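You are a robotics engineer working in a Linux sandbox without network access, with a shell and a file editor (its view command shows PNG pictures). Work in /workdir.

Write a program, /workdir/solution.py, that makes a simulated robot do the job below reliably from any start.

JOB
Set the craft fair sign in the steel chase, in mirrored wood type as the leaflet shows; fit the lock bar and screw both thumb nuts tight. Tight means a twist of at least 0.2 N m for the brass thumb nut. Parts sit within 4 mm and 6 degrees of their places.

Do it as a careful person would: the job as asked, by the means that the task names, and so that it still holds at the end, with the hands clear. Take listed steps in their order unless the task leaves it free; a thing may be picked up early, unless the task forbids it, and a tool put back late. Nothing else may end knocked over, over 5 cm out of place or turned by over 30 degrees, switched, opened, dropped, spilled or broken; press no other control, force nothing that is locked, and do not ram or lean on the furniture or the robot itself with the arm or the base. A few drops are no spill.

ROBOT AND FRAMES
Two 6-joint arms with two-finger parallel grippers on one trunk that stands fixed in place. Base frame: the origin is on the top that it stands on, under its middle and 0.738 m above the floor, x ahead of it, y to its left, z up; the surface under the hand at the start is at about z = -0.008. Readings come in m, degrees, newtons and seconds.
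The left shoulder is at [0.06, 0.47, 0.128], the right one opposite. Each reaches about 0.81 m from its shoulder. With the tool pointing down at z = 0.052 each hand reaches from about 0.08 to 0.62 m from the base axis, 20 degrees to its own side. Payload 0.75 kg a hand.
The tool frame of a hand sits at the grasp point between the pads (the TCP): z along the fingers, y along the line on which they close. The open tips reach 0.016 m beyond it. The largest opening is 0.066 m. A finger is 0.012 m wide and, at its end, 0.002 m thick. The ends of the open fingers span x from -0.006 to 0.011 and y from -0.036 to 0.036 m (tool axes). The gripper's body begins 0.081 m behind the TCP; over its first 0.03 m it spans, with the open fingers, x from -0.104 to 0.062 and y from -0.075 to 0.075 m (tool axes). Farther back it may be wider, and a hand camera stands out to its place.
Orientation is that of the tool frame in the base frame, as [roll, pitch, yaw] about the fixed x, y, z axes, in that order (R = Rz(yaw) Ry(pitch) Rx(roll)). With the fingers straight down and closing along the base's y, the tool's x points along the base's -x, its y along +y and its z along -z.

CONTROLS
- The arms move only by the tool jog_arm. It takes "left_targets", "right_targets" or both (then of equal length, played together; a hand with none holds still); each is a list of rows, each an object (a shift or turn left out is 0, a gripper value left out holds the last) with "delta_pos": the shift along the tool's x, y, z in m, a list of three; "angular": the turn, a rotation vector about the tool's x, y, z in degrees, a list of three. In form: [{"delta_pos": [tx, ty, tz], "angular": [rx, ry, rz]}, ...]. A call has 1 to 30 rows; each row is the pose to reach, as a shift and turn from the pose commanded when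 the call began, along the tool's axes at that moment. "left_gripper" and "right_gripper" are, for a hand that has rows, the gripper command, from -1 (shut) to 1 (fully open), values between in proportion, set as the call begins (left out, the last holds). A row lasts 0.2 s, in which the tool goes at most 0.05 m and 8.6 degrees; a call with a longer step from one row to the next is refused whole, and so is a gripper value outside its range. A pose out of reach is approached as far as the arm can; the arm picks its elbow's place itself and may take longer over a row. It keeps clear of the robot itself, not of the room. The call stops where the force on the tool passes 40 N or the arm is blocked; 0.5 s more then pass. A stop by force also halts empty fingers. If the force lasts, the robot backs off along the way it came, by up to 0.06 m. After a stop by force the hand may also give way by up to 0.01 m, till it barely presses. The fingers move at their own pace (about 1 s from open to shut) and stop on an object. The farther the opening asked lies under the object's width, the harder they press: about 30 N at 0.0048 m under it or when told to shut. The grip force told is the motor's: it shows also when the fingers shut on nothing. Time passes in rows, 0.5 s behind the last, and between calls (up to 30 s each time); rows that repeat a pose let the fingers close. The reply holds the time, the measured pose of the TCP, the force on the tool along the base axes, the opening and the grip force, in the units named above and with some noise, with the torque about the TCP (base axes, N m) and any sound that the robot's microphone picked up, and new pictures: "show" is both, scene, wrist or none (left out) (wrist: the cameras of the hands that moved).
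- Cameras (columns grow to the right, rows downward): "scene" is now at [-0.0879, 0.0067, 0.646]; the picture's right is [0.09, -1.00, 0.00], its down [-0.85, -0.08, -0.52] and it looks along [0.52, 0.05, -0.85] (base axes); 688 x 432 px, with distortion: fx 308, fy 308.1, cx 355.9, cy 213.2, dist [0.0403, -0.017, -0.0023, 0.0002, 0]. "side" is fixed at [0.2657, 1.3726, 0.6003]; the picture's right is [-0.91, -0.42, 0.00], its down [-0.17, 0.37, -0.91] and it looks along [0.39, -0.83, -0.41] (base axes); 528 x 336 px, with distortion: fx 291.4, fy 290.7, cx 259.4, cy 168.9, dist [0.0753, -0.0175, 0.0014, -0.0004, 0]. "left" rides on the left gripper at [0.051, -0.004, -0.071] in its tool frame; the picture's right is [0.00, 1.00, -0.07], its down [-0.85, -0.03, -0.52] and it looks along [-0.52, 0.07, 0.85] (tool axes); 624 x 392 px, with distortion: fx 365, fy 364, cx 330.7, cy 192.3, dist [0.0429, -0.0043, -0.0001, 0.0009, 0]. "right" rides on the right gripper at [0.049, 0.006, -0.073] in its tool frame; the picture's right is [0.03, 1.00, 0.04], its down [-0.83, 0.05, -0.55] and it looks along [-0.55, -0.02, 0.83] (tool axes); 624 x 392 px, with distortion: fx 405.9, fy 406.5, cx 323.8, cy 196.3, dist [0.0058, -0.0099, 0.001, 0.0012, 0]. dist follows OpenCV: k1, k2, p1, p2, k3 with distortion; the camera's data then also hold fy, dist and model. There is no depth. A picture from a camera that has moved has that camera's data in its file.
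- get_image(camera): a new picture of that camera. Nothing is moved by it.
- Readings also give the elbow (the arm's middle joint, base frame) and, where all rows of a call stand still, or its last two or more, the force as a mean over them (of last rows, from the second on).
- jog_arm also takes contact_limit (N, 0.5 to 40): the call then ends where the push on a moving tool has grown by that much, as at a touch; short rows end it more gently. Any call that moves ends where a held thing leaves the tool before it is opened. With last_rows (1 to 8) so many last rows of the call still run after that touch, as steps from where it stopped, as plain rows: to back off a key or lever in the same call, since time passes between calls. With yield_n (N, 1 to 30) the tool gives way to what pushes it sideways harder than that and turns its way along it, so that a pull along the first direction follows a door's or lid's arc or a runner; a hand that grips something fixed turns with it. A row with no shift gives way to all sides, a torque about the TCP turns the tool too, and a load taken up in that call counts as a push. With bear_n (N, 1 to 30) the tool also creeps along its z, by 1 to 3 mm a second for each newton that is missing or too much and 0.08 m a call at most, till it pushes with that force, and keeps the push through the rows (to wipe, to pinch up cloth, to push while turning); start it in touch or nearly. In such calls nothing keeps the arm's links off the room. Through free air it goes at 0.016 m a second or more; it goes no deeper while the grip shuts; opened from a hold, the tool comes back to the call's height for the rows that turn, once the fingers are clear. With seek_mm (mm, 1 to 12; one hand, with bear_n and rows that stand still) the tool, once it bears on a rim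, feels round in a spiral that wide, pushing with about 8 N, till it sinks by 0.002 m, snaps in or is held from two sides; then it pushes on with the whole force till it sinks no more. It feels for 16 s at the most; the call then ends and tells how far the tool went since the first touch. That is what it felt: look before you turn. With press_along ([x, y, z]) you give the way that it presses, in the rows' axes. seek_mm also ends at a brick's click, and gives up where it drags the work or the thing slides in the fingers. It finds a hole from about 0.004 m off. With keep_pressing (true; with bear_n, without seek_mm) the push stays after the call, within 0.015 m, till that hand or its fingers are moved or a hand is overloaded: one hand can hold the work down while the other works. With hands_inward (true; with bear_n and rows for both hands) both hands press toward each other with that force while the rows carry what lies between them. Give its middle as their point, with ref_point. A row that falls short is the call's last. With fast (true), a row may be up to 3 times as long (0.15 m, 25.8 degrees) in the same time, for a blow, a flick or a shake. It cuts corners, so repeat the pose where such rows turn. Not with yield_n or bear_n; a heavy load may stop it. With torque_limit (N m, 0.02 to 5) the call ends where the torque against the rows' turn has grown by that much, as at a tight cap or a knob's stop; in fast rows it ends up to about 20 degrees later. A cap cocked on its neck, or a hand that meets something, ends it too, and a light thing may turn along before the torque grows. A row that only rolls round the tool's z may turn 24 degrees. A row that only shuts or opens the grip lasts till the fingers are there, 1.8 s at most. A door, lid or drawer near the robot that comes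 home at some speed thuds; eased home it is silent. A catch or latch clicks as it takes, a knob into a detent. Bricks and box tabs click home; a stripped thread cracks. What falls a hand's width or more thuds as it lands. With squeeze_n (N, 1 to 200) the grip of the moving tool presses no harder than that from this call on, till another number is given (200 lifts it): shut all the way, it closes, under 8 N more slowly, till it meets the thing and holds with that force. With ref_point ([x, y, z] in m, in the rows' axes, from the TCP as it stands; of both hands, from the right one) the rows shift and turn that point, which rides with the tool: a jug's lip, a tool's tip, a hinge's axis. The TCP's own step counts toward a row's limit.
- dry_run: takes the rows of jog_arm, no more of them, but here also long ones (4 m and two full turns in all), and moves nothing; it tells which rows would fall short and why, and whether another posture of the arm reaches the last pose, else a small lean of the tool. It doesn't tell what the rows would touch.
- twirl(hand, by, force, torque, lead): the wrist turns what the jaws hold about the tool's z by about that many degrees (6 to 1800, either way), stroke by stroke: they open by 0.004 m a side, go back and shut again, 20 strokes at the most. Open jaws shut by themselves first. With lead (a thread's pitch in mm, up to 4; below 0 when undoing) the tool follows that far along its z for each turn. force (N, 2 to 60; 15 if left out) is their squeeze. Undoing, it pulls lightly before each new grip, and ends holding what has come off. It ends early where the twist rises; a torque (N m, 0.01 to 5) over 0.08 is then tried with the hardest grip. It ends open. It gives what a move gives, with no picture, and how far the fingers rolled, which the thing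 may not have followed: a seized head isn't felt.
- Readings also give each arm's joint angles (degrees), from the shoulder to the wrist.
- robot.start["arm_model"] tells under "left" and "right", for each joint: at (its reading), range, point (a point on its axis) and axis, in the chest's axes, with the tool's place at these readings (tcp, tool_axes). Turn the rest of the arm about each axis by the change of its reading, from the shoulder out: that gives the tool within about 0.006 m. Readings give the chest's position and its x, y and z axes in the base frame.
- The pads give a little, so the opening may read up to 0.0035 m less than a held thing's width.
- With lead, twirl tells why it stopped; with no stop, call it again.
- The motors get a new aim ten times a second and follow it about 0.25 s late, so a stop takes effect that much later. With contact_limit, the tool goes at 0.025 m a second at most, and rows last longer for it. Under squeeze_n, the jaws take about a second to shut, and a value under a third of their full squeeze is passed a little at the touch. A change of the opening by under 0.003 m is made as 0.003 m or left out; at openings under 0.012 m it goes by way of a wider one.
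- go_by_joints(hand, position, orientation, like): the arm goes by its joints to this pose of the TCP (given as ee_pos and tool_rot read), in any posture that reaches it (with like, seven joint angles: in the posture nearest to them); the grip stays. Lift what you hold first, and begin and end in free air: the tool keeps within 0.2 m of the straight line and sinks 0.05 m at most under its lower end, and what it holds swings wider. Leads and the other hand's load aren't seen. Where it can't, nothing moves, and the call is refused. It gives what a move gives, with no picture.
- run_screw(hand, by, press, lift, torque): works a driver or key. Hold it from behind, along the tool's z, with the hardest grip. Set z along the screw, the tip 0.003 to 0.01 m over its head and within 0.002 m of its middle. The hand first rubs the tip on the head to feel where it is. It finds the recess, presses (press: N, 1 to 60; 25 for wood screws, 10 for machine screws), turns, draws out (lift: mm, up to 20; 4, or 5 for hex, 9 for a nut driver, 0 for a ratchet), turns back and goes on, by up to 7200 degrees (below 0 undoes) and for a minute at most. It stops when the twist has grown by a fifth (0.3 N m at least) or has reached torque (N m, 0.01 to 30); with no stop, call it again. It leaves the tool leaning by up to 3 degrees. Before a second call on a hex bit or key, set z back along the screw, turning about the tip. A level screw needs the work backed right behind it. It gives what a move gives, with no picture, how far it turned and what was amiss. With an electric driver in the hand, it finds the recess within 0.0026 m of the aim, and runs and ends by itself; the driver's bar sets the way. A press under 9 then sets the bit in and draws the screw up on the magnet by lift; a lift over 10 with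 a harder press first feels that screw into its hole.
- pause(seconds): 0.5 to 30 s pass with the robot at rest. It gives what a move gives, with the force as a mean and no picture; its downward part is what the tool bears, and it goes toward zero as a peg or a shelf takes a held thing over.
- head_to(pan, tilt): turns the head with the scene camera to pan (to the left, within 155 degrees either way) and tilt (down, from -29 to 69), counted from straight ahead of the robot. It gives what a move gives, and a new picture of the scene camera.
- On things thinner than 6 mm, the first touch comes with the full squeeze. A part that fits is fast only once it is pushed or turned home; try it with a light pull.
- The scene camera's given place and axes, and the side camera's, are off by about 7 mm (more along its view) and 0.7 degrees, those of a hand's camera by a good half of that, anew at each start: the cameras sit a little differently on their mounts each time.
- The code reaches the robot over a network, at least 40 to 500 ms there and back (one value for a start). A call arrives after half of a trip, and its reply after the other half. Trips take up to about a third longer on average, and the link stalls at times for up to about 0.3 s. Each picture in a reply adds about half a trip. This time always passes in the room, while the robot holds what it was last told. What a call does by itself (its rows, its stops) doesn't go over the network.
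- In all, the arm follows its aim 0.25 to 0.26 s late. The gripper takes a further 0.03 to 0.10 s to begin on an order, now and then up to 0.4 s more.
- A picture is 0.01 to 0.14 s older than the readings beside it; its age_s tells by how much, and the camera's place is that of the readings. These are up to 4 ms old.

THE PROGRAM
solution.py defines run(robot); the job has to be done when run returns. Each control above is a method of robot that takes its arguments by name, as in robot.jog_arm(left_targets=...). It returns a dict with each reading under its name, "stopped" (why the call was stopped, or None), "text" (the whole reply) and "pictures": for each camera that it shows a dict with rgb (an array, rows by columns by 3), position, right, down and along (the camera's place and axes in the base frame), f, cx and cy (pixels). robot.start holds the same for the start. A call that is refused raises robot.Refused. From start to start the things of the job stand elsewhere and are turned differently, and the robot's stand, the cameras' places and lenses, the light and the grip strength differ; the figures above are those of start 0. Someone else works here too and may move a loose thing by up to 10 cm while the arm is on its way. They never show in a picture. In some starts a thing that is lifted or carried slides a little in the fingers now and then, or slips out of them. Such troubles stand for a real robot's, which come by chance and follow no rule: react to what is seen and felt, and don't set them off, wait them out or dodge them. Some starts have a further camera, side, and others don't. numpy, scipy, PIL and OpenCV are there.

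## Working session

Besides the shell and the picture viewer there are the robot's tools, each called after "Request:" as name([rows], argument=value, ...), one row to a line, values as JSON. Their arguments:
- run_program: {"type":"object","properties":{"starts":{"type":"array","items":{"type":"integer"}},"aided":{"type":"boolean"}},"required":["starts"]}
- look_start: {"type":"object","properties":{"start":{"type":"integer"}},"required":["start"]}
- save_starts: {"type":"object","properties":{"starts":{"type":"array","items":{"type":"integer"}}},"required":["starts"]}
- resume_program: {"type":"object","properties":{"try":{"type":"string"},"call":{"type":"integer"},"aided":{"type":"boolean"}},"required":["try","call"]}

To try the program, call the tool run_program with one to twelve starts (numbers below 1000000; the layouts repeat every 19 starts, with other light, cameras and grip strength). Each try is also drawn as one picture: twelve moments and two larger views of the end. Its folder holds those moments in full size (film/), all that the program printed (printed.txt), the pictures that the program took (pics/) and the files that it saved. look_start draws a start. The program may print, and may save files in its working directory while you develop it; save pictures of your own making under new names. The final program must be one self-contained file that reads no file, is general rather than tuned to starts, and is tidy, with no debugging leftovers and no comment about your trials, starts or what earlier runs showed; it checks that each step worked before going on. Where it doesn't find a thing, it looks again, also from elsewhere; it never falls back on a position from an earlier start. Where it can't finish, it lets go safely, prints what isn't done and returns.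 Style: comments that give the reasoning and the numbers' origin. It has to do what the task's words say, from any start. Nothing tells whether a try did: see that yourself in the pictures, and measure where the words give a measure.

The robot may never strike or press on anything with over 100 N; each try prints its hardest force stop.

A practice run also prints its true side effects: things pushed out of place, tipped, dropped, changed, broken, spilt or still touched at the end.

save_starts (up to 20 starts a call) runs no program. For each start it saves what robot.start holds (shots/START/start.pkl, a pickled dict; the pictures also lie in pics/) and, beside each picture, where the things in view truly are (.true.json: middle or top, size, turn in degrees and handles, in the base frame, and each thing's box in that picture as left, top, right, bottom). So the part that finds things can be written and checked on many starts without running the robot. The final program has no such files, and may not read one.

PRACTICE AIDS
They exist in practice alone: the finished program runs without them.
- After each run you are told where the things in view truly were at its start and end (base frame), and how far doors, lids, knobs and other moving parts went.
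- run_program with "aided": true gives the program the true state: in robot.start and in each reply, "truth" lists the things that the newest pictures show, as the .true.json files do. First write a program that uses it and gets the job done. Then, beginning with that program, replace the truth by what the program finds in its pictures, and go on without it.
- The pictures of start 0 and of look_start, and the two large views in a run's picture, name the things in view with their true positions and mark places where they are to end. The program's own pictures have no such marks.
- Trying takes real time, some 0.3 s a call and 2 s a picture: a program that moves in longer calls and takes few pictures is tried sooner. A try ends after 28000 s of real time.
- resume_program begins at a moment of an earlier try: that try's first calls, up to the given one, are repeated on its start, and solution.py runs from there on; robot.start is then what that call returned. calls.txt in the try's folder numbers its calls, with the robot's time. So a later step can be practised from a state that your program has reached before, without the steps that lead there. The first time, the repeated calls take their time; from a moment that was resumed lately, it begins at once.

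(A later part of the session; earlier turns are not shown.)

View /workdir/v/m.png

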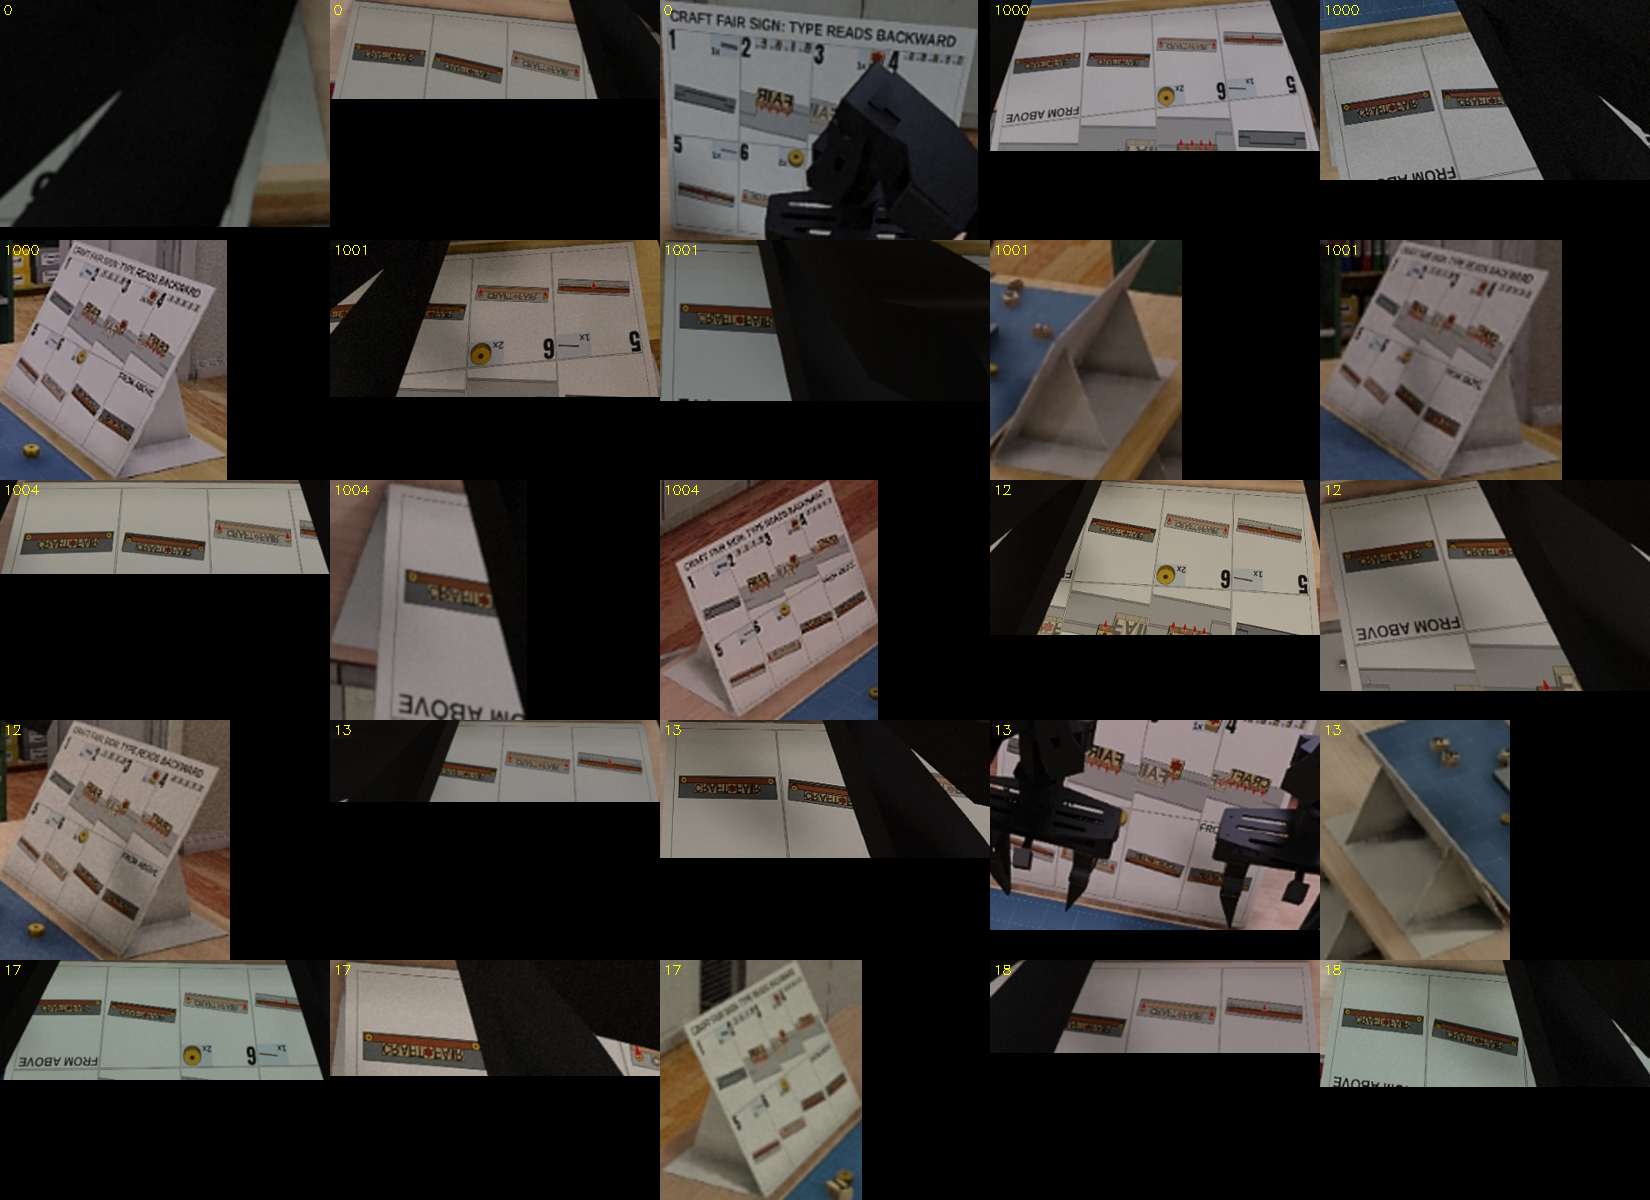

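Request:
run_program(starts=[211001,211002,211003,211004,211005,211006,211007,211008,211009,211010,211011,211012])

```text
start 211001: the program ran to its end; ended at 2784 s after 1100 calls; force stops 0; side effects: none; picture: runs/041_start211001/film.png
truly, at the start (base frame, m): steel type chase middle [0.329, 0.096, 0.027], turned -93.0 degrees; letter r block middle [0.295, -0.231, 0.022], turned 12.0 degrees; letter i block middle [0.197, 0.501, 0.022], turned 80.0 degrees; letter a block middle [0.241, -0.319, 0.022], turned 53.0 degrees; letter f block middle [0.361, 0.499, 0.022], turned -91.0 degrees; flower block middle [0.348, -0.228, 0.022], turned 149.0 degrees; letter t block middle [0.189, 0.306, 0.022], turned -36.0 degrees; letter f block middle [0.314, 0.468, 0.022], turned 82.0 degrees; letter a block middle [0.251, 0.412, 0.022], turned -145.0 degrees; letter r block middle [0.163, -0.202, 0.012], turned -126.0 degrees; letter c block middle [0.378, -0.295, 0.022], turned 44.0 degrees; lock bar middle [0.226, 0.097, 0.017], turned 93.0 degrees; brass thumb nut middle [0.436, -0.073, 0.019], turned -91.0 degrees; brass thumb nut middle [0.463, 0.095, 0.019], turned 165.0 degrees; blue work board middle [0.361, 0.101, 0.005], turned -88.0 degrees; typesetting leaflet middle [0.654, 0.087, 0.132], turned -91.0 degrees
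truly, at the end (base frame, m): steel type chase middle [0.329, 0.097, 0.027], turned -93.0 degrees; letter r block middle [0.339, 0.206, 0.032], turned -93.0 degrees; letter i block middle [0.338, 0.186, 0.032], turned -93.0 degrees; letter a block middle [0.33, 0.041, 0.032], turned -93.0 degrees; letter f block middle [0.331, 0.066, 0.032], turned -93.0 degrees; flower block middle [0.334, 0.115, 0.032], turned 87.0 degrees; letter t block middle [0.332, 0.087, 0.032], turned -93.0 degrees; letter f block middle [0.335, 0.141, 0.032], turned -93.0 degrees; letter a block middle [0.337, 0.165, 0.032], turned -93.0 degrees; letter r block middle [0.329, 0.014, 0.032], turned -93.0 degrees; letter c block middle [0.327, -0.012, 0.032], turned -93.0 degrees; lock bar middle [0.305, 0.098, 0.026], turned 87.0 degrees; brass thumb nut middle [0.313, 0.261, 0.039], turned -135.0 degrees; blue work board middle [0.361, 0.101, 0.005], turned -88.0 degrees; purple t-shirt middle [0.352, -0.464, 0.031], its own corners (two of the hem, then the upper outer ends) [[0.265, -0.475, 0.0], [0.339, -0.459, 0.0], [0.402, -0.561, 0.0], [0.291, -0.39, 0.0]], the middle of its top edge [0.441, -0.487, 0.001], 21% lying open; typesetting leaflet middle [0.654, 0.087, 0.132], turned -91.0 degrees
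call limit

start 211002: the program ran to its end; ended at 1380 s after 544 calls; force stops 0; side effects: none; picture: runs/041_start211002/film.png
truly, at the start (base frame, m): steel type chase middle [0.295, 0.036, 0.022], turned -92.0 degrees; letter r block middle [0.292, -0.238, 0.017], turned -112.0 degrees; letter i block middle [0.299, 0.421, 0.017], turned 105.0 degrees; letter a block middle [0.401, -0.216, 0.017], turned -112.0 degrees; letter f block middle [0.41, 0.351, 0.017], turned -82.0 degrees; flower block middle [0.259, 0.447, 0.017], turned -69.0 degrees; letter t block middle [0.226, 0.382, 0.017], turned 46.0 degrees; letter f block middle [0.154, -0.06, 0.011], turned -91.0 degrees; letter a block middle [0.29, -0.356, 0.017], turned -85.0 degrees; letter r block middle [0.361, -0.326, 0.017], turned -106.0 degrees; letter c block middle [0.298, 0.301, 0.017], turned 88.0 degrees; lock bar middle [0.213, 0.041, 0.011], turned 92.0 degrees; brass thumb nut middle [0.416, -0.084, 0.013], turned 40.0 degrees; brass thumb nut middle [0.466, 0.125, 0.013], turned -126.0 degrees; blue work board middle [0.339, 0.035, 0.0], turned -92.0 degrees; typesetting leaflet middle [0.636, 0.023, 0.126], turned -92.0 degrees
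truly, at the end (base frame, m): steel type chase middle [0.294, 0.037, 0.022], turned -92.0 degrees; letter r block middle [0.301, 0.148, 0.026], turned -92.0 degrees; letter i block middle [0.301, 0.128, 0.026], turned 88.0 degrees; letter a block middle [0.3, 0.107, 0.026], turned -92.0 degrees; letter f block middle [0.297, 0.006, 0.026], turned -92.0 degrees; flower block middle [0.299, 0.055, 0.026], turned -92.0 degrees; letter t block middle [0.298, 0.028, 0.026], turned -92.0 degrees; letter f block middle [0.299, 0.082, 0.026], turned -92.0 degrees; letter a block middle [0.296, -0.019, 0.026], turned -92.0 degrees; letter r block middle [0.295, -0.047, 0.026], turned -92.0 degrees; letter c block middle [0.294, -0.074, 0.026], turned -92.0 degrees; lock bar middle [0.27, 0.038, 0.021], turned 88.0 degrees; brass thumb nut middle [0.264, -0.128, 0.034], turned -171.0 degrees; brass thumb nut middle [0.274, 0.203, 0.034], turned -66.0 degrees; purple t-shirt middle [0.297, -0.503, 0.026], its own corners (two of the hem, then the upper outer ends) [[0.209, -0.509, -0.005], [0.284, -0.498, -0.005], [0.34, -0.604, -0.005], [0.24, -0.426, -0.005]], the middle of its top edge [0.384, -0.532, -0.005], 21% lying open; yellow round brick middle [0.259, 0.416, -0.183], turned 88.0 degrees
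The sign is set, the lock bar is on and both thumb nuts are tight.

start 211003: the program ran to its end; ended at 1445 s after 572 calls; force stops 0; side effects: none; picture: runs/041_start211003/film.png
truly, at the start (base frame, m): steel type chase middle [0.327, 0.098, 0.024], turned -80.0 degrees; letter r block middle [0.296, -0.289, 0.019], turned 30.0 degrees; letter i block middle [0.311, 0.464, 0.019], turned 122.0 degrees; letter a block middle [0.387, -0.254, 0.019], turned -33.0 degrees; letter f block middle [0.403, 0.387, 0.019], turned 134.0 degrees; flower block middle [0.211, -0.247, 0.019], turned -52.0 degrees; letter t block middle [0.234, 0.495, 0.019], turned 80.0 degrees; letter f block middle [0.395, -0.185, 0.019], turned 74.0 degrees; letter a block middle [0.228, 0.317, 0.019], turned 59.0 degrees; letter r block middle [0.273, -0.223, 0.019], turned 30.0 degrees; letter c block middle [0.263, 0.377, 0.019], turned 28.0 degrees; lock bar middle [0.238, 0.082, 0.013], turned 94.0 degrees; brass thumb nut middle [0.402, 0.159, 0.015], turned -52.0 degrees; brass thumb nut middle [0.474, -0.062, 0.015], turned 122.0 degrees; blue work board middle [0.359, 0.092, 0.001], turned -89.0 degrees; typesetting leaflet middle [0.668, 0.067, 0.128], turned -91.0 degrees
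truly, at the end (base frame, m): steel type chase middle [0.326, 0.098, 0.024], turned -80.0 degrees; letter r block middle [0.346, 0.013, 0.029], turned -80.0 degrees; letter i block middle [0.314, 0.191, 0.029], turned -80.0 degrees; letter a block middle [0.34, 0.042, 0.029], turned -80.0 degrees; letter f block middle [0.322, 0.144, 0.029], turned -80.0 degrees; flower block middle [0.327, 0.117, 0.029], turned -80.0 degrees; letter t block middle [0.332, 0.089, 0.029], turned -80.0 degrees; letter f block middle [0.336, 0.067, 0.029], turned -80.0 degrees; letter a block middle [0.317, 0.169, 0.029], turned -80.0 degrees; letter r block middle [0.31, 0.211, 0.029], turned -80.0 degrees; letter c block middle [0.351, -0.015, 0.029], turned -79.0 degrees; lock bar middle [0.302, 0.093, 0.023], turned 100.0 degrees; brass thumb nut middle [0.271, 0.261, 0.037], turned -7.0 degrees; brass thumb nut middle [0.332, -0.075, 0.037], turned -42.0 degrees; purple t-shirt middle [0.347, -0.474, 0.028], its own corners (two of the hem, then the upper outer ends) [[0.26, -0.484, -0.003], [0.334, -0.469, -0.003], [0.396, -0.572, -0.004], [0.286, -0.4, -0.004]], the middle of its top edge [0.436, -0.498, -0.003], 21% lying open; blue work board middle [0.359, 0.092, 0.001], turned -89.0 degrees
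The sign is set, the lock bar is on and both thumb nuts are tight.

start 211004: the program ran to its end; ended at 1298 s after 554 calls; force stops 0; side effects: none; picture: runs/041_start211004/film.png
truly, at the start (base frame, m): steel type chase middle [0.312, 0.051, 0.024], turned -93.0 degrees; letter r block middle [0.373, -0.331, 0.02], turned 65.0 degrees; letter i block middle [0.267, 0.473, 0.02], turned -125.0 degrees; letter a block middle [0.193, -0.328, 0.02], turned 32.0 degrees; letter f block middle [0.347, 0.364, 0.02], turned -69.0 degrees; flower block middle [0.357, 0.46, 0.02], turned -43.0 degrees; letter t block middle [0.281, 0.333, 0.02], turned -42.0 degrees; letter f block middle [0.337, -0.237, 0.02], turned -32.0 degrees; letter a block middle [0.402, -0.265, 0.02], turned -165.0 degrees; letter r block middle [0.228, -0.172, 0.02], turned -78.0 degrees; letter c block middle [0.226, 0.384, 0.02], turned -85.0 degrees; lock bar middle [0.222, 0.081, 0.014], turned 94.0 degrees; brass thumb nut middle [0.458, 0.175, 0.016], turned -93.0 degrees; brass thumb nut middle [0.386, -0.05, 0.016], turned -139.0 degrees; blue work board middle [0.356, 0.049, 0.003], turned -93.0 degrees; typesetting leaflet middle [0.656, 0.023, 0.129], turned -92.0 degrees
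truly, at the end (base frame, m): steel type chase middle [0.312, 0.051, 0.024], turned -93.0 degrees; letter r block middle [0.312, -0.031, 0.029], turned -93.0 degrees; letter i block middle [0.321, 0.14, 0.029], turned 87.0 degrees; letter a block middle [0.313, -0.004, 0.029], turned -93.0 degrees; letter f block middle [0.319, 0.095, 0.029], turned -93.0 degrees; flower block middle [0.317, 0.069, 0.029], turned 87.0 degrees; letter t block middle [0.316, 0.042, 0.029], turned -93.0 degrees; letter f block middle [0.315, 0.021, 0.029], turned -93.0 degrees; letter a block middle [0.32, 0.119, 0.029], turned -93.0 degrees; letter r block middle [0.322, 0.16, 0.029], turned -93.0 degrees; letter c block middle [0.31, -0.058, 0.029], turned -93.0 degrees; lock bar middle [0.288, 0.053, 0.024], turned 87.0 degrees; brass thumb nut middle [0.297, 0.214, 0.037], turned -4.0 degrees; brass thumb nut middle [0.279, -0.109, 0.037], turned 84.0 degrees; purple t-shirt middle [0.302, -0.513, 0.029], its own corners (two of the hem, then the upper outer ends) [[0.215, -0.517, -0.002], [0.289, -0.507, -0.002], [0.344, -0.614, -0.002], [0.247, -0.435, -0.002]], the middle of its top edge [0.389, -0.542, -0.002], 21% lying open; yellow round brick middle [0.282, 0.448, -0.18], turned 90.0 degrees
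The sign is set, the lock bar is on and both thumb nuts are tight.

start 211005: the program ran to its end; ended at 1540 s after 622 calls; force stops 0; side effects: none; picture: runs/041_start211005/film.png
truly, at the start (base frame, m): steel type chase middle [0.324, 0.176, 0.024], turned -94.0 degrees; letter r block middle [0.352, -0.18, 0.019], turned 86.0 degrees; letter i block middle [0.215, 0.567, 0.019], turned -149.0 degrees; letter a block middle [0.399, -0.202, 0.019], turned 158.0 degrees; letter f block middle [0.329, 0.547, 0.019], turned -79.0 degrees; flower block middle [0.327, -0.284, 0.015], turned 16.0 degrees; letter t block middle [0.234, -0.255, 0.019], turned -76.0 degrees; letter f block middle [0.27, 0.426, 0.019], turned -174.0 degrees; letter a block middle [0.213, 0.496, 0.019], turned 1.0 degrees; letter r block middle [0.308, -0.09, 0.019], turned 33.0 degrees; letter c block middle [0.207, 0.43, 0.019], turned 87.0 degrees; lock bar middle [0.175, 0.155, 0.006], turned -90.0 degrees; brass thumb nut middle [0.504, 0.108, 0.015], turned -137.0 degrees; brass thumb nut middle [0.46, -0.031, 0.015], turned -67.0 degrees; blue work board middle [0.367, 0.158, 0.001], turned -90.0 degrees; purple t-shirt middle [0.341, -0.406, 0.028], its own corners (two of the hem, then the upper outer ends) [[0.254, -0.415, -0.004], [0.328, -0.401, -0.003], [0.388, -0.505, -0.004], [0.282, -0.331, -0.004]], the middle of its top edge [0.429, -0.431, -0.003], 21% lying open
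truly, at the end (base frame, m): steel type chase middle [0.324, 0.177, 0.024], turned -94.0 degrees; letter r block middle [0.323, 0.09, 0.029], turned -94.0 degrees; letter i block middle [0.335, 0.27, 0.029], turned -94.0 degrees; letter a block middle [0.324, 0.118, 0.029], turned -94.0 degrees; letter f block middle [0.326, 0.144, 0.029], turned -94.0 degrees; flower block middle [0.33, 0.195, 0.029], turned 86.0 degrees; letter t block middle [0.328, 0.167, 0.029], turned -94.0 degrees; letter f block middle [0.332, 0.223, 0.029], turned -94.0 degrees; letter a block middle [0.333, 0.249, 0.029], turned -94.0 degrees; letter r block middle [0.336, 0.291, 0.029], turned -94.0 degrees; letter c block middle [0.321, 0.061, 0.029], turned -94.0 degrees; lock bar middle [0.299, 0.178, 0.023], turned 86.0 degrees; brass thumb nut middle [0.31, 0.349, 0.037], turned -78.0 degrees; brass thumb nut middle [0.287, 0.008, 0.037], turned -173.0 degrees; purple t-shirt middle [0.341, -0.406, 0.028], its own corners (two of the hem, then the upper outer ends) [[0.254, -0.415, -0.004], [0.328, -0.401, -0.003], [0.388, -0.505, -0.004], [0.282, -0.331, -0.004]], the middle of its top edge [0.429, -0.431, -0.003], 21% lying open; blue work board middle [0.367, 0.159, 0.001], turned -90.0 degrees
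The sign is set, the lock bar is on and both thumb nuts are tight.

start 211006: the program ran to its end; ended at 1857 s after 713 calls; force stops 0; side effects: none; picture: runs/041_start211006/film.png
truly, at the start (base frame, m): steel type chase middle [0.328, 0.039, 0.023], turned -96.0 degrees; letter r block middle [0.339, -0.314, 0.018], turned 142.0 degrees; letter i block middle [0.303, 0.457, 0.018], turned 32.0 degrees; letter a block middle [0.194, -0.262, 0.018], turned -173.0 degrees; letter f block middle [0.532, 0.269, 0.018], turned 41.0 degrees; flower block middle [0.196, -0.365, 0.018], turned -106.0 degrees; letter t block middle [0.163, 0.25, 0.006], turned 21.0 degrees; letter f block middle [0.231, -0.311, 0.018], turned 19.0 degrees; letter a block middle [0.365, 0.272, 0.018], turned 30.0 degrees; letter r block middle [0.314, -0.361, 0.018], turned 7.0 degrees; letter c block middle [0.273, 0.277, 0.018], turned 170.0 degrees; lock bar middle [0.249, 0.029, 0.013], turned 83.0 degrees; brass thumb nut middle [0.481, -0.067, 0.015], turned -167.0 degrees; brass thumb nut middle [0.43, 0.073, 0.015], turned 57.0 degrees; blue work board middle [0.371, 0.035, 0.001], turned -96.0 degrees; typesetting leaflet middle [0.686, 0.079, 0.128], turned -99.0 degrees
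truly, at the end (base frame, m): steel type chase middle [0.327, 0.04, 0.023], turned -96.0 degrees; letter r block middle [0.342, 0.15, 0.028], turned -96.0 degrees; letter i block middle [0.34, 0.13, 0.028], turned 84.0 degrees; letter a block middle [0.326, -0.017, 0.028], turned -96.0 degrees; letter f block middle [0.336, 0.084, 0.028], turned -96.0 degrees; flower block middle [0.333, 0.057, 0.028], turned 84.0 degrees; letter t block middle [0.33, 0.03, 0.028], turned -96.0 degrees; letter f block middle [0.328, 0.008, 0.028], turned -96.0 degrees; letter a block middle [0.338, 0.109, 0.028], turned -96.0 degrees; letter r block middle [0.323, -0.044, 0.028], turned -96.0 degrees; letter c block middle [0.32, -0.072, 0.028], turned -96.0 degrees; lock bar middle [0.302, 0.043, 0.023], turned 84.0 degrees; brass thumb nut middle [0.286, -0.122, 0.036], turned 66.0 degrees; brass thumb nut middle [0.319, 0.206, 0.036], turned 28.0 degrees; purple t-shirt middle [0.282, -0.527, 0.028], its own corners (two of the hem, then the upper outer ends) [[0.194, -0.526, -0.003], [0.269, -0.521, -0.003], [0.317, -0.631, -0.004], [0.231, -0.446, -0.004]], the middle of its top edge [0.366, -0.563, -0.003], 21% lying open; yellow round brick middle [0.317, 0.392, -0.181], turned 84.0 degrees
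The sign is set, the lock bar is on and both thumb nuts are tight.

start 211007: the program ran to its end; ended at 1653 s after 699 calls; force stops 0; side effects: none; picture: runs/041_start211007/film.png
truly, at the start (base frame, m): steel type chase middle [0.321, 0.029, 0.025], turned -93.0 degrees; letter r block middle [0.384, -0.285, 0.021], turned 126.0 degrees; letter i block middle [0.292, 0.392, 0.021], turned 136.0 degrees; letter a block middle [0.146, -0.143, 0.012], turned 59.0 degrees; letter f block middle [0.363, 0.422, 0.021], turned -171.0 degrees; flower block middle [0.324, -0.239, 0.021], turned 5.0 degrees; letter t block middle [0.195, 0.321, 0.021], turned 133.0 degrees; letter f block middle [0.236, -0.276, 0.021], turned -111.0 degrees; letter a block middle [0.156, 0.257, 0.009], turned -70.0 degrees; letter r block middle [0.215, -0.319, 0.021], turned 145.0 degrees; letter c block middle [0.299, 0.297, 0.021], turned 175.0 degrees; lock bar middle [0.232, 0.047, 0.015], turned 94.0 degrees; brass thumb nut middle [0.467, -0.058, 0.017], turned 144.0 degrees; brass thumb nut middle [0.452, 0.07, 0.017], turned 51.0 degrees; blue work board middle [0.353, 0.05, 0.004], turned -92.0 degrees; typesetting leaflet middle [0.648, 0.042, 0.13], turned -91.0 degrees
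truly, at the end (base frame, m): steel type chase middle [0.321, 0.029, 0.025], turned -93.0 degrees; letter r block middle [0.33, 0.138, 0.03], turned -93.0 degrees; letter i block middle [0.329, 0.118, 0.03], turned 87.0 degrees; letter a block middle [0.323, -0.027, 0.03], turned -93.0 degrees; letter f block middle [0.327, 0.072, 0.03], turned -93.0 degrees; flower block middle [0.326, 0.046, 0.03], turned 87.0 degrees; letter t block middle [0.325, 0.019, 0.03], turned -93.0 degrees; letter f block middle [0.324, -0.003, 0.03], turned -93.0 degrees; letter a block middle [0.328, 0.097, 0.03], turned -93.0 degrees; letter r block middle [0.321, -0.055, 0.03], turned -93.0 degrees; letter c block middle [0.32, -0.082, 0.03], turned -93.0 degrees; lock bar middle [0.296, 0.03, 0.025], turned 87.0 degrees; brass thumb nut middle [0.289, -0.133, 0.038], turned 56.0 degrees; brass thumb nut middle [0.304, 0.192, 0.038], turned -17.0 degrees; purple t-shirt middle [0.308, -0.513, 0.03], its own corners (two of the hem, then the upper outer ends) [[0.221, -0.519, -0.001], [0.295, -0.508, -0.001], [0.351, -0.614, -0.001], [0.251, -0.437, -0.001]], the middle of its top edge [0.395, -0.542, 0.0], 21% lying open; blue work board middle [0.353, 0.05, 0.004], turned -92.0 degrees
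The sign is set, the lock bar is on and both thumb nuts are tight.

start 211008: the program ran to its end; ended at 1572 s after 601 calls; force stops 0; side effects: none; picture: runs/041_start211008/film.png
truly, at the start (base frame, m): steel type chase middle [0.286, 0.115, 0.025], turned -91.0 degrees; letter r block middle [0.383, -0.156, 0.02], turned -123.0 degrees; letter i block middle [0.267, 0.494, 0.02], turned 153.0 degrees; letter a block middle [0.181, -0.254, 0.02], turned -141.0 degrees; letter f block middle [0.423, 0.313, 0.02], turned -94.0 degrees; flower block middle [0.253, 0.341, 0.02], turned -70.0 degrees; letter t block middle [0.147, 0.293, 0.008], turned 146.0 degrees; letter f block middle [0.376, -0.21, 0.02], turned -107.0 degrees; letter a block middle [0.286, 0.433, 0.02], turned -139.0 degrees; letter r block middle [0.184, -0.154, 0.02], turned 130.0 degrees; letter c block middle [0.267, -0.108, 0.02], turned 123.0 degrees; lock bar middle [0.211, 0.094, 0.015], turned 91.0 degrees; brass thumb nut middle [0.378, 0.06, 0.017], turned 95.0 degrees; brass thumb nut middle [0.398, 0.145, 0.017], turned 84.0 degrees; blue work board middle [0.346, 0.095, 0.003], turned -90.0 degrees; typesetting leaflet middle [0.632, 0.098, 0.129], turned -90.0 degrees
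truly, at the end (base frame, m): steel type chase middle [0.286, 0.115, 0.025], turned -91.0 degrees; letter r block middle [0.292, 0.228, 0.03], turned -91.0 degrees; letter i block middle [0.292, 0.208, 0.03], turned 89.0 degrees; letter a block middle [0.29, 0.058, 0.03], turned -91.0 degrees; letter f block middle [0.291, 0.161, 0.03], turned -91.0 degrees; flower block middle [0.291, 0.134, 0.03], turned -91.0 degrees; letter t block middle [0.29, 0.106, 0.03], turned -91.0 degrees; letter f block middle [0.29, 0.083, 0.03], turned -91.0 degrees; letter a block middle [0.292, 0.186, 0.03], turned -91.0 degrees; letter r block middle [0.289, 0.029, 0.03], turned -91.0 degrees; letter c block middle [0.289, 0.002, 0.03], turned -91.0 degrees; lock bar middle [0.261, 0.115, 0.024], turned 89.0 degrees; brass thumb nut middle [0.259, -0.053, 0.038], turned 54.0 degrees; brass thumb nut middle [0.263, 0.284, 0.038], turned -40.0 degrees; purple t-shirt middle [0.322, -0.469, 0.029], its own corners (two of the hem, then the upper outer ends) [[0.235, -0.478, -0.002], [0.309, -0.464, -0.002], [0.369, -0.568, -0.002], [0.263, -0.395, -0.002]], the middle of its top edge [0.41, -0.495, -0.002], 21% lying open; blue work board middle [0.346, 0.095, 0.003], turned -90.0 degrees
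The sign is set, the lock bar is on and both thumb nuts are tight.

start 211009: the program ran to its end; ended at 1330 s after 585 calls; force stops 0; side effects: none; picture: runs/041_start211009/film.png
truly, at the start (base frame, m): steel type chase middle [0.32, 0.204, 0.026], turned -85.0 degrees; letter r block middle [0.177, 0.591, 0.021], turned -33.0 degrees; letter i block middle [0.257, 0.446, 0.021], turned -149.0 degrees; letter a block middle [0.41, -0.169, 0.021], turned -132.0 degrees; letter f block middle [0.289, 0.526, 0.021], turned -56.0 degrees; flower block middle [0.294, -0.201, 0.021], turned -111.0 degrees; letter t block middle [0.214, 0.525, 0.021], turned 28.0 degrees; letter f block middle [0.167, -0.198, 0.009], turned -15.0 degrees; letter a block middle [0.23, 0.58, 0.021], turned -12.0 degrees; letter r block middle [0.221, -0.181, 0.021], turned -21.0 degrees; letter c block middle [0.41, -0.018, 0.021], turned 38.0 degrees; lock bar middle [0.227, 0.192, 0.016], turned 88.0 degrees; brass thumb nut middle [0.431, 0.255, 0.018], turned -174.0 degrees; brass thumb nut middle [0.435, 0.077, 0.018], turned -172.0 degrees; blue work board middle [0.35, 0.203, 0.004], turned -88.0 degrees; typesetting leaflet middle [0.648, 0.222, 0.131], turned -86.0 degrees
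truly, at the end (base frame, m): steel type chase middle [0.32, 0.204, 0.026], turned -86.0 degrees; letter r block middle [0.316, 0.317, 0.031], turned -86.0 degrees; letter i block middle [0.317, 0.297, 0.031], turned -86.0 degrees; letter a block middle [0.329, 0.147, 0.031], turned -86.0 degrees; letter f block middle [0.321, 0.25, 0.031], turned -86.0 degrees; flower block middle [0.323, 0.223, 0.031], turned 94.0 degrees; letter t block middle [0.325, 0.195, 0.031], turned -86.0 degrees; letter f block middle [0.327, 0.173, 0.031], turned -86.0 degrees; letter a block middle [0.319, 0.275, 0.031], turned -86.0 degrees; letter r block middle [0.331, 0.119, 0.031], turned -86.0 degrees; letter c block middle [0.333, 0.091, 0.031], turned -86.0 degrees; lock bar middle [0.295, 0.203, 0.026], turned 95.0 degrees; brass thumb nut middle [0.282, 0.37, 0.039], turned -75.0 degrees; brass thumb nut middle [0.308, 0.034, 0.039], turned 44.0 degrees; purple t-shirt middle [0.339, -0.361, 0.03], its own corners (two of the hem, then the upper outer ends) [[0.253, -0.372, -0.001], [0.326, -0.356, -0.001], [0.389, -0.459, -0.001], [0.278, -0.288, -0.001]], the middle of its top edge [0.428, -0.385, 0.0], 21% lying open; blue work board middle [0.35, 0.203, 0.004], turned -88.0 degrees
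The sign is set, the lock bar is on and both thumb nuts are tight.

start 211010: the program ran to its end; ended at 1756 s after 678 calls; force stops 0; side effects: none; picture: runs/041_start211010/film.png
truly, at the start (base frame, m): steel type chase middle [0.327, 0.199, 0.026], turned -89.0 degrees; letter r block middle [0.178, -0.186, 0.01], turned 105.0 degrees; letter i block middle [0.183, 0.595, 0.016], turned -61.0 degrees; letter a block middle [0.274, 0.579, 0.022], turned -46.0 degrees; letter f block middle [0.331, 0.458, 0.022], turned 157.0 degrees; flower block middle [0.376, -0.034, 0.022], turned -146.0 degrees; letter t block middle [0.366, 0.59, 0.022], turned 95.0 degrees; letter f block middle [0.368, -0.204, 0.022], turned 24.0 degrees; letter a block middle [0.227, 0.516, 0.022], turned 9.0 degrees; letter r block middle [0.283, -0.256, 0.012], turned 39.0 degrees; letter c block middle [0.334, -0.136, 0.022], turned -86.0 degrees; lock bar middle [0.236, 0.198, 0.016], turned 92.0 degrees; brass thumb nut middle [0.509, 0.36, 0.018], turned 115.0 degrees; brass thumb nut middle [0.477, 0.235, 0.018], turned -116.0 degrees; purple t-shirt middle [0.352, -0.365, 0.031], its own corners (two of the hem, then the upper outer ends) [[0.265, -0.375, 0.0], [0.339, -0.36, 0.0], [0.4, -0.463, 0.0], [0.292, -0.291, 0.0]], the middle of its top edge [0.441, -0.389, 0.0], 21% lying open; blue work board middle [0.371, 0.2, 0.005], turned -89.0 degrees
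truly, at the end (base frame, m): steel type chase middle [0.327, 0.2, 0.026], turned -89.0 degrees; letter r block middle [0.33, 0.31, 0.031], turned -89.0 degrees; letter i block middle [0.33, 0.29, 0.031], turned 91.0 degrees; letter a block middle [0.332, 0.144, 0.031], turned -89.0 degrees; letter f block middle [0.33, 0.244, 0.031], turned -89.0 degrees; flower block middle [0.331, 0.218, 0.031], turned 91.0 degrees; letter t block middle [0.331, 0.191, 0.031], turned -89.0 degrees; letter f block middle [0.331, 0.169, 0.031], turned -89.0 degrees; letter a block middle [0.33, 0.269, 0.031], turned -89.0 degrees; letter r block middle [0.332, 0.116, 0.031], turned -89.0 degrees; letter c block middle [0.332, 0.09, 0.031], turned -88.0 degrees; lock bar middle [0.302, 0.2, 0.026], turned 91.0 degrees; brass thumb nut middle [0.3, 0.363, 0.039], turned -180.0 degrees; brass thumb nut middle [0.304, 0.035, 0.039], turned 160.0 degrees; purple t-shirt middle [0.352, -0.365, 0.031], its own corners (two of the hem, then the upper outer ends) [[0.265, -0.375, 0.0], [0.339, -0.36, 0.0], [0.4, -0.463, 0.0], [0.292, -0.291, 0.0]], the middle of its top edge [0.441, -0.389, 0.0], 21% lying open; blue work board middle [0.371, 0.2, 0.005], turned -89.0 degrees
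The sign is set, the lock bar is on and both thumb nuts are tight.

start 211011: the program ran to its end; ended at 1528 s after 655 calls; force stops 0; side effects: none; picture: runs/041_start211011/film.png
truly, at the start (base frame, m): steel type chase middle [0.322, 0.145, 0.027], turned -95.0 degrees; letter r block middle [0.285, 0.362, 0.023], turned 115.0 degrees; letter i block middle [0.22, 0.422, 0.023], turned -34.0 degrees; letter a block middle [0.272, -0.164, 0.023], turned 160.0 degrees; letter f block middle [0.435, 0.456, 0.023], turned 110.0 degrees; flower block middle [0.39, -0.131, 0.023], turned 72.0 degrees; letter t block middle [0.273, -0.237, 0.023], turned -118.0 degrees; letter f block middle [0.35, -0.248, 0.023], turned -121.0 degrees; letter a block middle [0.339, 0.532, 0.023], turned 38.0 degrees; letter r block middle [0.154, -0.065, 0.013], turned -133.0 degrees; letter c block middle [0.226, 0.512, 0.023], turned 147.0 degrees; lock bar middle [0.231, 0.136, 0.017], turned 85.0 degrees; brass thumb nut middle [0.427, 0.184, 0.019], turned 76.0 degrees; brass thumb nut middle [0.456, -0.023, 0.019], turned -151.0 degrees; blue work board middle [0.353, 0.144, 0.006], turned -92.0 degrees; purple t-shirt middle [0.31, -0.419, 0.032], its own corners (two of the hem, then the upper outer ends) [[0.222, -0.425, 0.001], [0.297, -0.413, 0.001], [0.353, -0.519, 0.001], [0.253, -0.342, 0.001]], the middle of its top edge [0.397, -0.447, 0.002], 21% lying open
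truly, at the end (base frame, m): steel type chase middle [0.322, 0.145, 0.027], turned -95.0 degrees; letter r block middle [0.335, 0.252, 0.032], turned -95.0 degrees; letter i block middle [0.333, 0.232, 0.032], turned 85.0 degrees; letter a block middle [0.322, 0.091, 0.032], turned -95.0 degrees; letter f block middle [0.33, 0.188, 0.032], turned -95.0 degrees; flower block middle [0.328, 0.162, 0.032], turned 85.0 degrees; letter t block middle [0.325, 0.136, 0.032], turned -95.0 degrees; letter f block middle [0.324, 0.115, 0.032], turned -95.0 degrees; letter a block middle [0.332, 0.212, 0.032], turned -95.0 degrees; letter r block middle [0.319, 0.064, 0.032], turned -95.0 degrees; letter c block middle [0.317, 0.038, 0.032], turned -95.0 degrees; lock bar middle [0.298, 0.147, 0.027], turned 85.0 degrees; brass thumb nut middle [0.311, 0.306, 0.04], turned 119.0 degrees; brass thumb nut middle [0.285, -0.011, 0.04], turned 9.0 degrees; purple t-shirt middle [0.31, -0.419, 0.032], its own corners (two of the hem, then the upper outer ends) [[0.222, -0.425, 0.001], [0.297, -0.413, 0.001], [0.353, -0.519, 0.001], [0.253, -0.342, 0.001]], the middle of its top edge [0.397, -0.447, 0.002], 21% lying open; blue work board middle [0.354, 0.144, 0.006], turned -92.0 degrees
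The sign is set, the lock bar is on and both thumb nuts are tight.

start 211012: the program ran to its end; ended at 1434 s after 557 calls; force stops 0; side effects: none; picture: runs/041_start211012/film.png
truly, at the start (base frame, m): steel type chase middle [0.354, 0.076, 0.019], turned -92.0 degrees; letter r block middle [0.233, 0.44, 0.014], turned 107.0 degrees; letter i block middle [0.355, 0.424, 0.014], turned 83.0 degrees; letter a block middle [0.265, -0.209, 0.014], turned 64.0 degrees; letter f block middle [0.321, 0.304, 0.014], turned -129.0 degrees; flower block middle [0.23, -0.279, 0.014], turned -22.0 degrees; letter t block middle [0.465, 0.304, 0.014], turned 58.0 degrees; letter f block middle [0.368, -0.336, 0.014], turned -108.0 degrees; letter a block middle [0.243, 0.37, 0.014], turned 105.0 degrees; letter r block middle [0.195, -0.139, 0.014], turned -40.0 degrees; letter c block middle [0.279, -0.306, 0.014], turned -80.0 degrees; lock bar middle [0.233, 0.077, 0.009], turned 90.0 degrees; brass thumb nut middle [0.483, -0.028, 0.011], turned -57.0 degrees; brass thumb nut middle [0.472, 0.257, 0.011], turned -162.0 degrees; blue work board middle [0.368, 0.074, -0.003], turned -91.0 degrees; typesetting leaflet middle [0.658, 0.138, 0.123], turned -91.0 degrees
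truly, at the end (base frame, m): steel type chase middle [0.354, 0.075, 0.019], turned -93.0 degrees; letter r block middle [0.364, 0.19, 0.024], turned -93.0 degrees; letter i block middle [0.363, 0.169, 0.024], turned 87.0 degrees; letter a block middle [0.356, 0.017, 0.024], turned -93.0 degrees; letter f block middle [0.36, 0.121, 0.024], turned -93.0 degrees; flower block middle [0.359, 0.094, 0.024], turned -93.0 degrees; letter t block middle [0.358, 0.066, 0.024], turned -93.0 degrees; letter f block middle [0.357, 0.043, 0.024], turned -93.0 degrees; letter a block middle [0.361, 0.147, 0.024], turned -93.0 degrees; letter r block middle [0.355, -0.012, 0.024], turned -93.0 degrees; letter c block middle [0.354, -0.039, 0.024], turned -93.0 degrees; lock bar middle [0.328, 0.077, 0.019], turned 87.0 degrees; brass thumb nut middle [0.321, -0.094, 0.032], turned 14.0 degrees; brass thumb nut middle [0.336, 0.247, 0.032], turned 160.0 degrees; purple t-shirt middle [0.329, -0.489, 0.023], its own corners (two of the hem, then the upper outer ends) [[0.242, -0.496, -0.008], [0.316, -0.484, -0.008], [0.374, -0.589, -0.008], [0.272, -0.413, -0.008]], the middle of its top edge [0.417, -0.517, -0.008], 21% lying open; blue work board middle [0.368, 0.074, -0.003], turned -91.0 degrees
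The sign is set, the lock bar is on and both thumb nuts are tight.
```

```bash
cd /workdir; grep -v "twist\|  chase\|  down\|  shut" runs/041_start211001/notes.txt | awk '$1>=470' | cut -c1-130 | head -90
```

```text
470   stroke -149.81 -0.03 [-2.1, 1.7, 6.5] [ 0.54 -0.39 -2.29]
474   nut [ 0.05 -0.01] 4.63 0.09 []
477   stroke -150.64 -0.02 [2.0, -1.6, 2.2] [ 0.95 -0.45 -0.26]
480   nut [0.07 0.04] 3.78 0.10 []
484   stroke -150.19 -0.08 [1.0, -1.0, 2.3] [ 1.17 -0.33 -2.39]
488   nut [0.09 0.01] 3.06 0.12 []
495   stroke -149.64 0.07 [-2.0, 0.5, 6.5] [ 0.72  0.19 -0.42]
498   nut [0.08 0.01] 2.26 0.17 []
502   stroke -150.57 0.00 [1.2, -2.0, 3.0] [ 0.34  0.06 -2.18]
506   nut [0.05 0.03] 1.44 0.09 []
510   > jog_arm stopped in row 28 (left hand): the torque grew by the amount asked; the commanded pose is now the measured one
510   stroke -116.68 -0.21 [1.7, -0.3, 0.3] [-0.27 -0.01 -0.34]
513   nut [0.11 0.01] 0.80 0.19 []
532   nut [0.06 0.03] 0.83 0.09 []
548   nut [0.17 0.1 ] 0.72 0.26 []
561   nut [0.08 0.04] 0.84 0.18 []
582   whole chase [-0.41 -0.02 -0.19] 0.79
582 inspected [-0.29 -0.02  0.    0.08] [-0.37 -0.13  0.    0.15] [-0.43 -0.31  0.    0.01] [-0.46 -0.23  0.    0.07] [-0.5  -0.29
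584 search [-24. -84.   0.]
584 move thumb nut [104. -47.   8.] 0 left False [-125. -104.    0.] tilt 0 0
592   held None None
596   placed True [-0.36  0.49 -3.56 -1.43  0.11 -0.  ]
596 move thumb nut [-126. -103.    4.] 1 right True [ -71. -164.   27.] tilt 0 1
608   held None None
608   PUT AWAY [22.3]
621   whole chase [-0.06 -0.03 -0.02] 0.64
621 inspected [-0.25  0.03  0.    0.1 ] [-0.27 -0.09  0.    0.1 ] [-0.34 -0.27  0.    0.02] [-0.42 -0.19  0.    0.06] [-0.51 -0.26
623 search [-22. -86.   0.]
625 search [ -62. -132.    0.]
625 move thumb nut [-125. -149.    8.] 0 right True [ -71. -164.   27.] tilt 0 0
634   held None None
634   PUT AWAY [23.3]
647   whole chase [-0.05  0.03 -0.  ] 0.63
647 inspected [-0.25 -0.03  0.    0.04] [-0.31 -0.13  0.    0.05] [-0.36 -0.32  0.    0.01] [-0.35 -0.22  0.    0.07] [-0.4  -0.34
649 search [-22. -86.   0.]
651 search [ -58. -134.    0.]
651 move thumb nut [-124. -148.    8.] 0 right True [ -71. -164.   27.] tilt 0 0
658   > jog_arm stopped in row 10 (right hand): the held thing left the tool; the commanded pose is now the measured one
658   PUT AWAY [0.0]
668   whole chase [ 0.   -0.   -0.01] 0.65
668 inspected [-0.22 -0.02  0.    0.06] [-0.29 -0.12  0.    0.19] [-0.34 -0.3   0.    0.04] [-0.38 -0.21  0.    0.09] [-0.42 -0.29
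670 search [-22. -86.   0.]
672 search [ -62. -132.    0.]
672 move thumb nut [-123. -166.    8.] 0 right True [ -71. -164.   27.] tilt 0 0
681   held None None
681   PUT AWAY [23.0]
694   whole chase [-0.01  0.02  0.02] 0.65
694 inspected [-0.17 -0.04  0.    0.03] [-0.23 -0.15  0.    0.01] [-0.28 -0.33  0.    0.02] [-0.34 -0.24  0.    0.01] [-0.39 -0.32
696 search [-22. -86.   0.]
698 search [ -60. -134.    0.]
698 move thumb nut [-124. -147.    8.] 0 right True [ -71. -164.   27.] tilt 0 0
707   held None None
707   PUT AWAY [22.3]
720   whole chase [ 0.01 -0.03 -0.02] 0.68
720 inspected [-0.21 -0.03  0.    0.02] [-0.28 -0.13  0.    0.05] [-0.32 -0.3   0.    0.06] [-0.41 -0.24  0.    0.14] [-0.46 -0.31
722 search [-22. -86.   0.]
724 search [ -56. -136.    0.]
724 move thumb nut [-125. -149.    8.] 0 right True [ -71. -164.   27.] tilt 0 0
733   held None None
733   PUT AWAY [23.3]
746   whole chase [-0.03 -0.01  0.02] 0.61
746 inspected [-0.17 -0.02  0.    0.03] [-0.22 -0.11  0.    0.02] [-0.29 -0.29  0.    0.04] [-0.32 -0.23  0.    0.07] [-0.39 -0.29
748 search [-24. -86.   0.]
750 search [ -64. -130.    0.]
750 move thumb nut [-124. -149.    8.] 0 right True [ -71. -164.   27.] tilt 0 0
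760   held None None
760   PUT AWAY [22.3]
773   whole chase [-0.01  0.03  0.01] 0.62
773 inspected [-0.15 -0.03  0.    0.03] [-0.21 -0.14  0.    0.03] [-0.27 -0.34  0.    0.08] [-0.35 -0.19  0.    0.  ] [-0.42 -0.27
775 search [-24. -84.   0.]
777 search [ -58. -132.    0.]
777 move thumb nut [-124. -149.    8.] 0 right True [ -71. -164.   27.] tilt 0 0
786   held None None
786   PUT AWAY [23.3]
799   whole chase [ 0.02 -0.01  0.  ] 0.63
799 inspected [-0.17 -0.03  0.    0.04] [-0.23 -0.14  0.    0.1 ] [-0.27 -0.32  0.    0.01] [-0.35 -0.22  0.    0.04] [-0.41 -0.3 
801 search [-24. -84.   0.]
803 search [ -60. -132.    0.]
803 move thumb nut [-124. -149.    8.] 0 right True [ -71. -164.   27.] tilt 0 0
812   held None None
812   PUT AWAY [23.0]
825   whole chase [ 0.01  0.   -0.  ] 0.61
825 inspected [-0.19 -0.01  0.    0.06] [-0.26 -0.13  0.    0.03] [-0.31 -0.31  0.    0.13] [-0.33 -0.16  0.    0.01] [-0.44 -0.23
827 search [-24. -86.   0.]
829 search [ -64. -130.    0.]
829 move thumb nut [-125. -148.    8.] 0 right True [ -71. -164.   27.] tilt 0 0
838   held [ 0.17  0.08 -0.8  -0.73 -1.13  0.  ] 0.60
840   held None None
840   PUT AWAY [22.3]
853   whole chase [-0.04  0.06 -0.02] 0.68
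```

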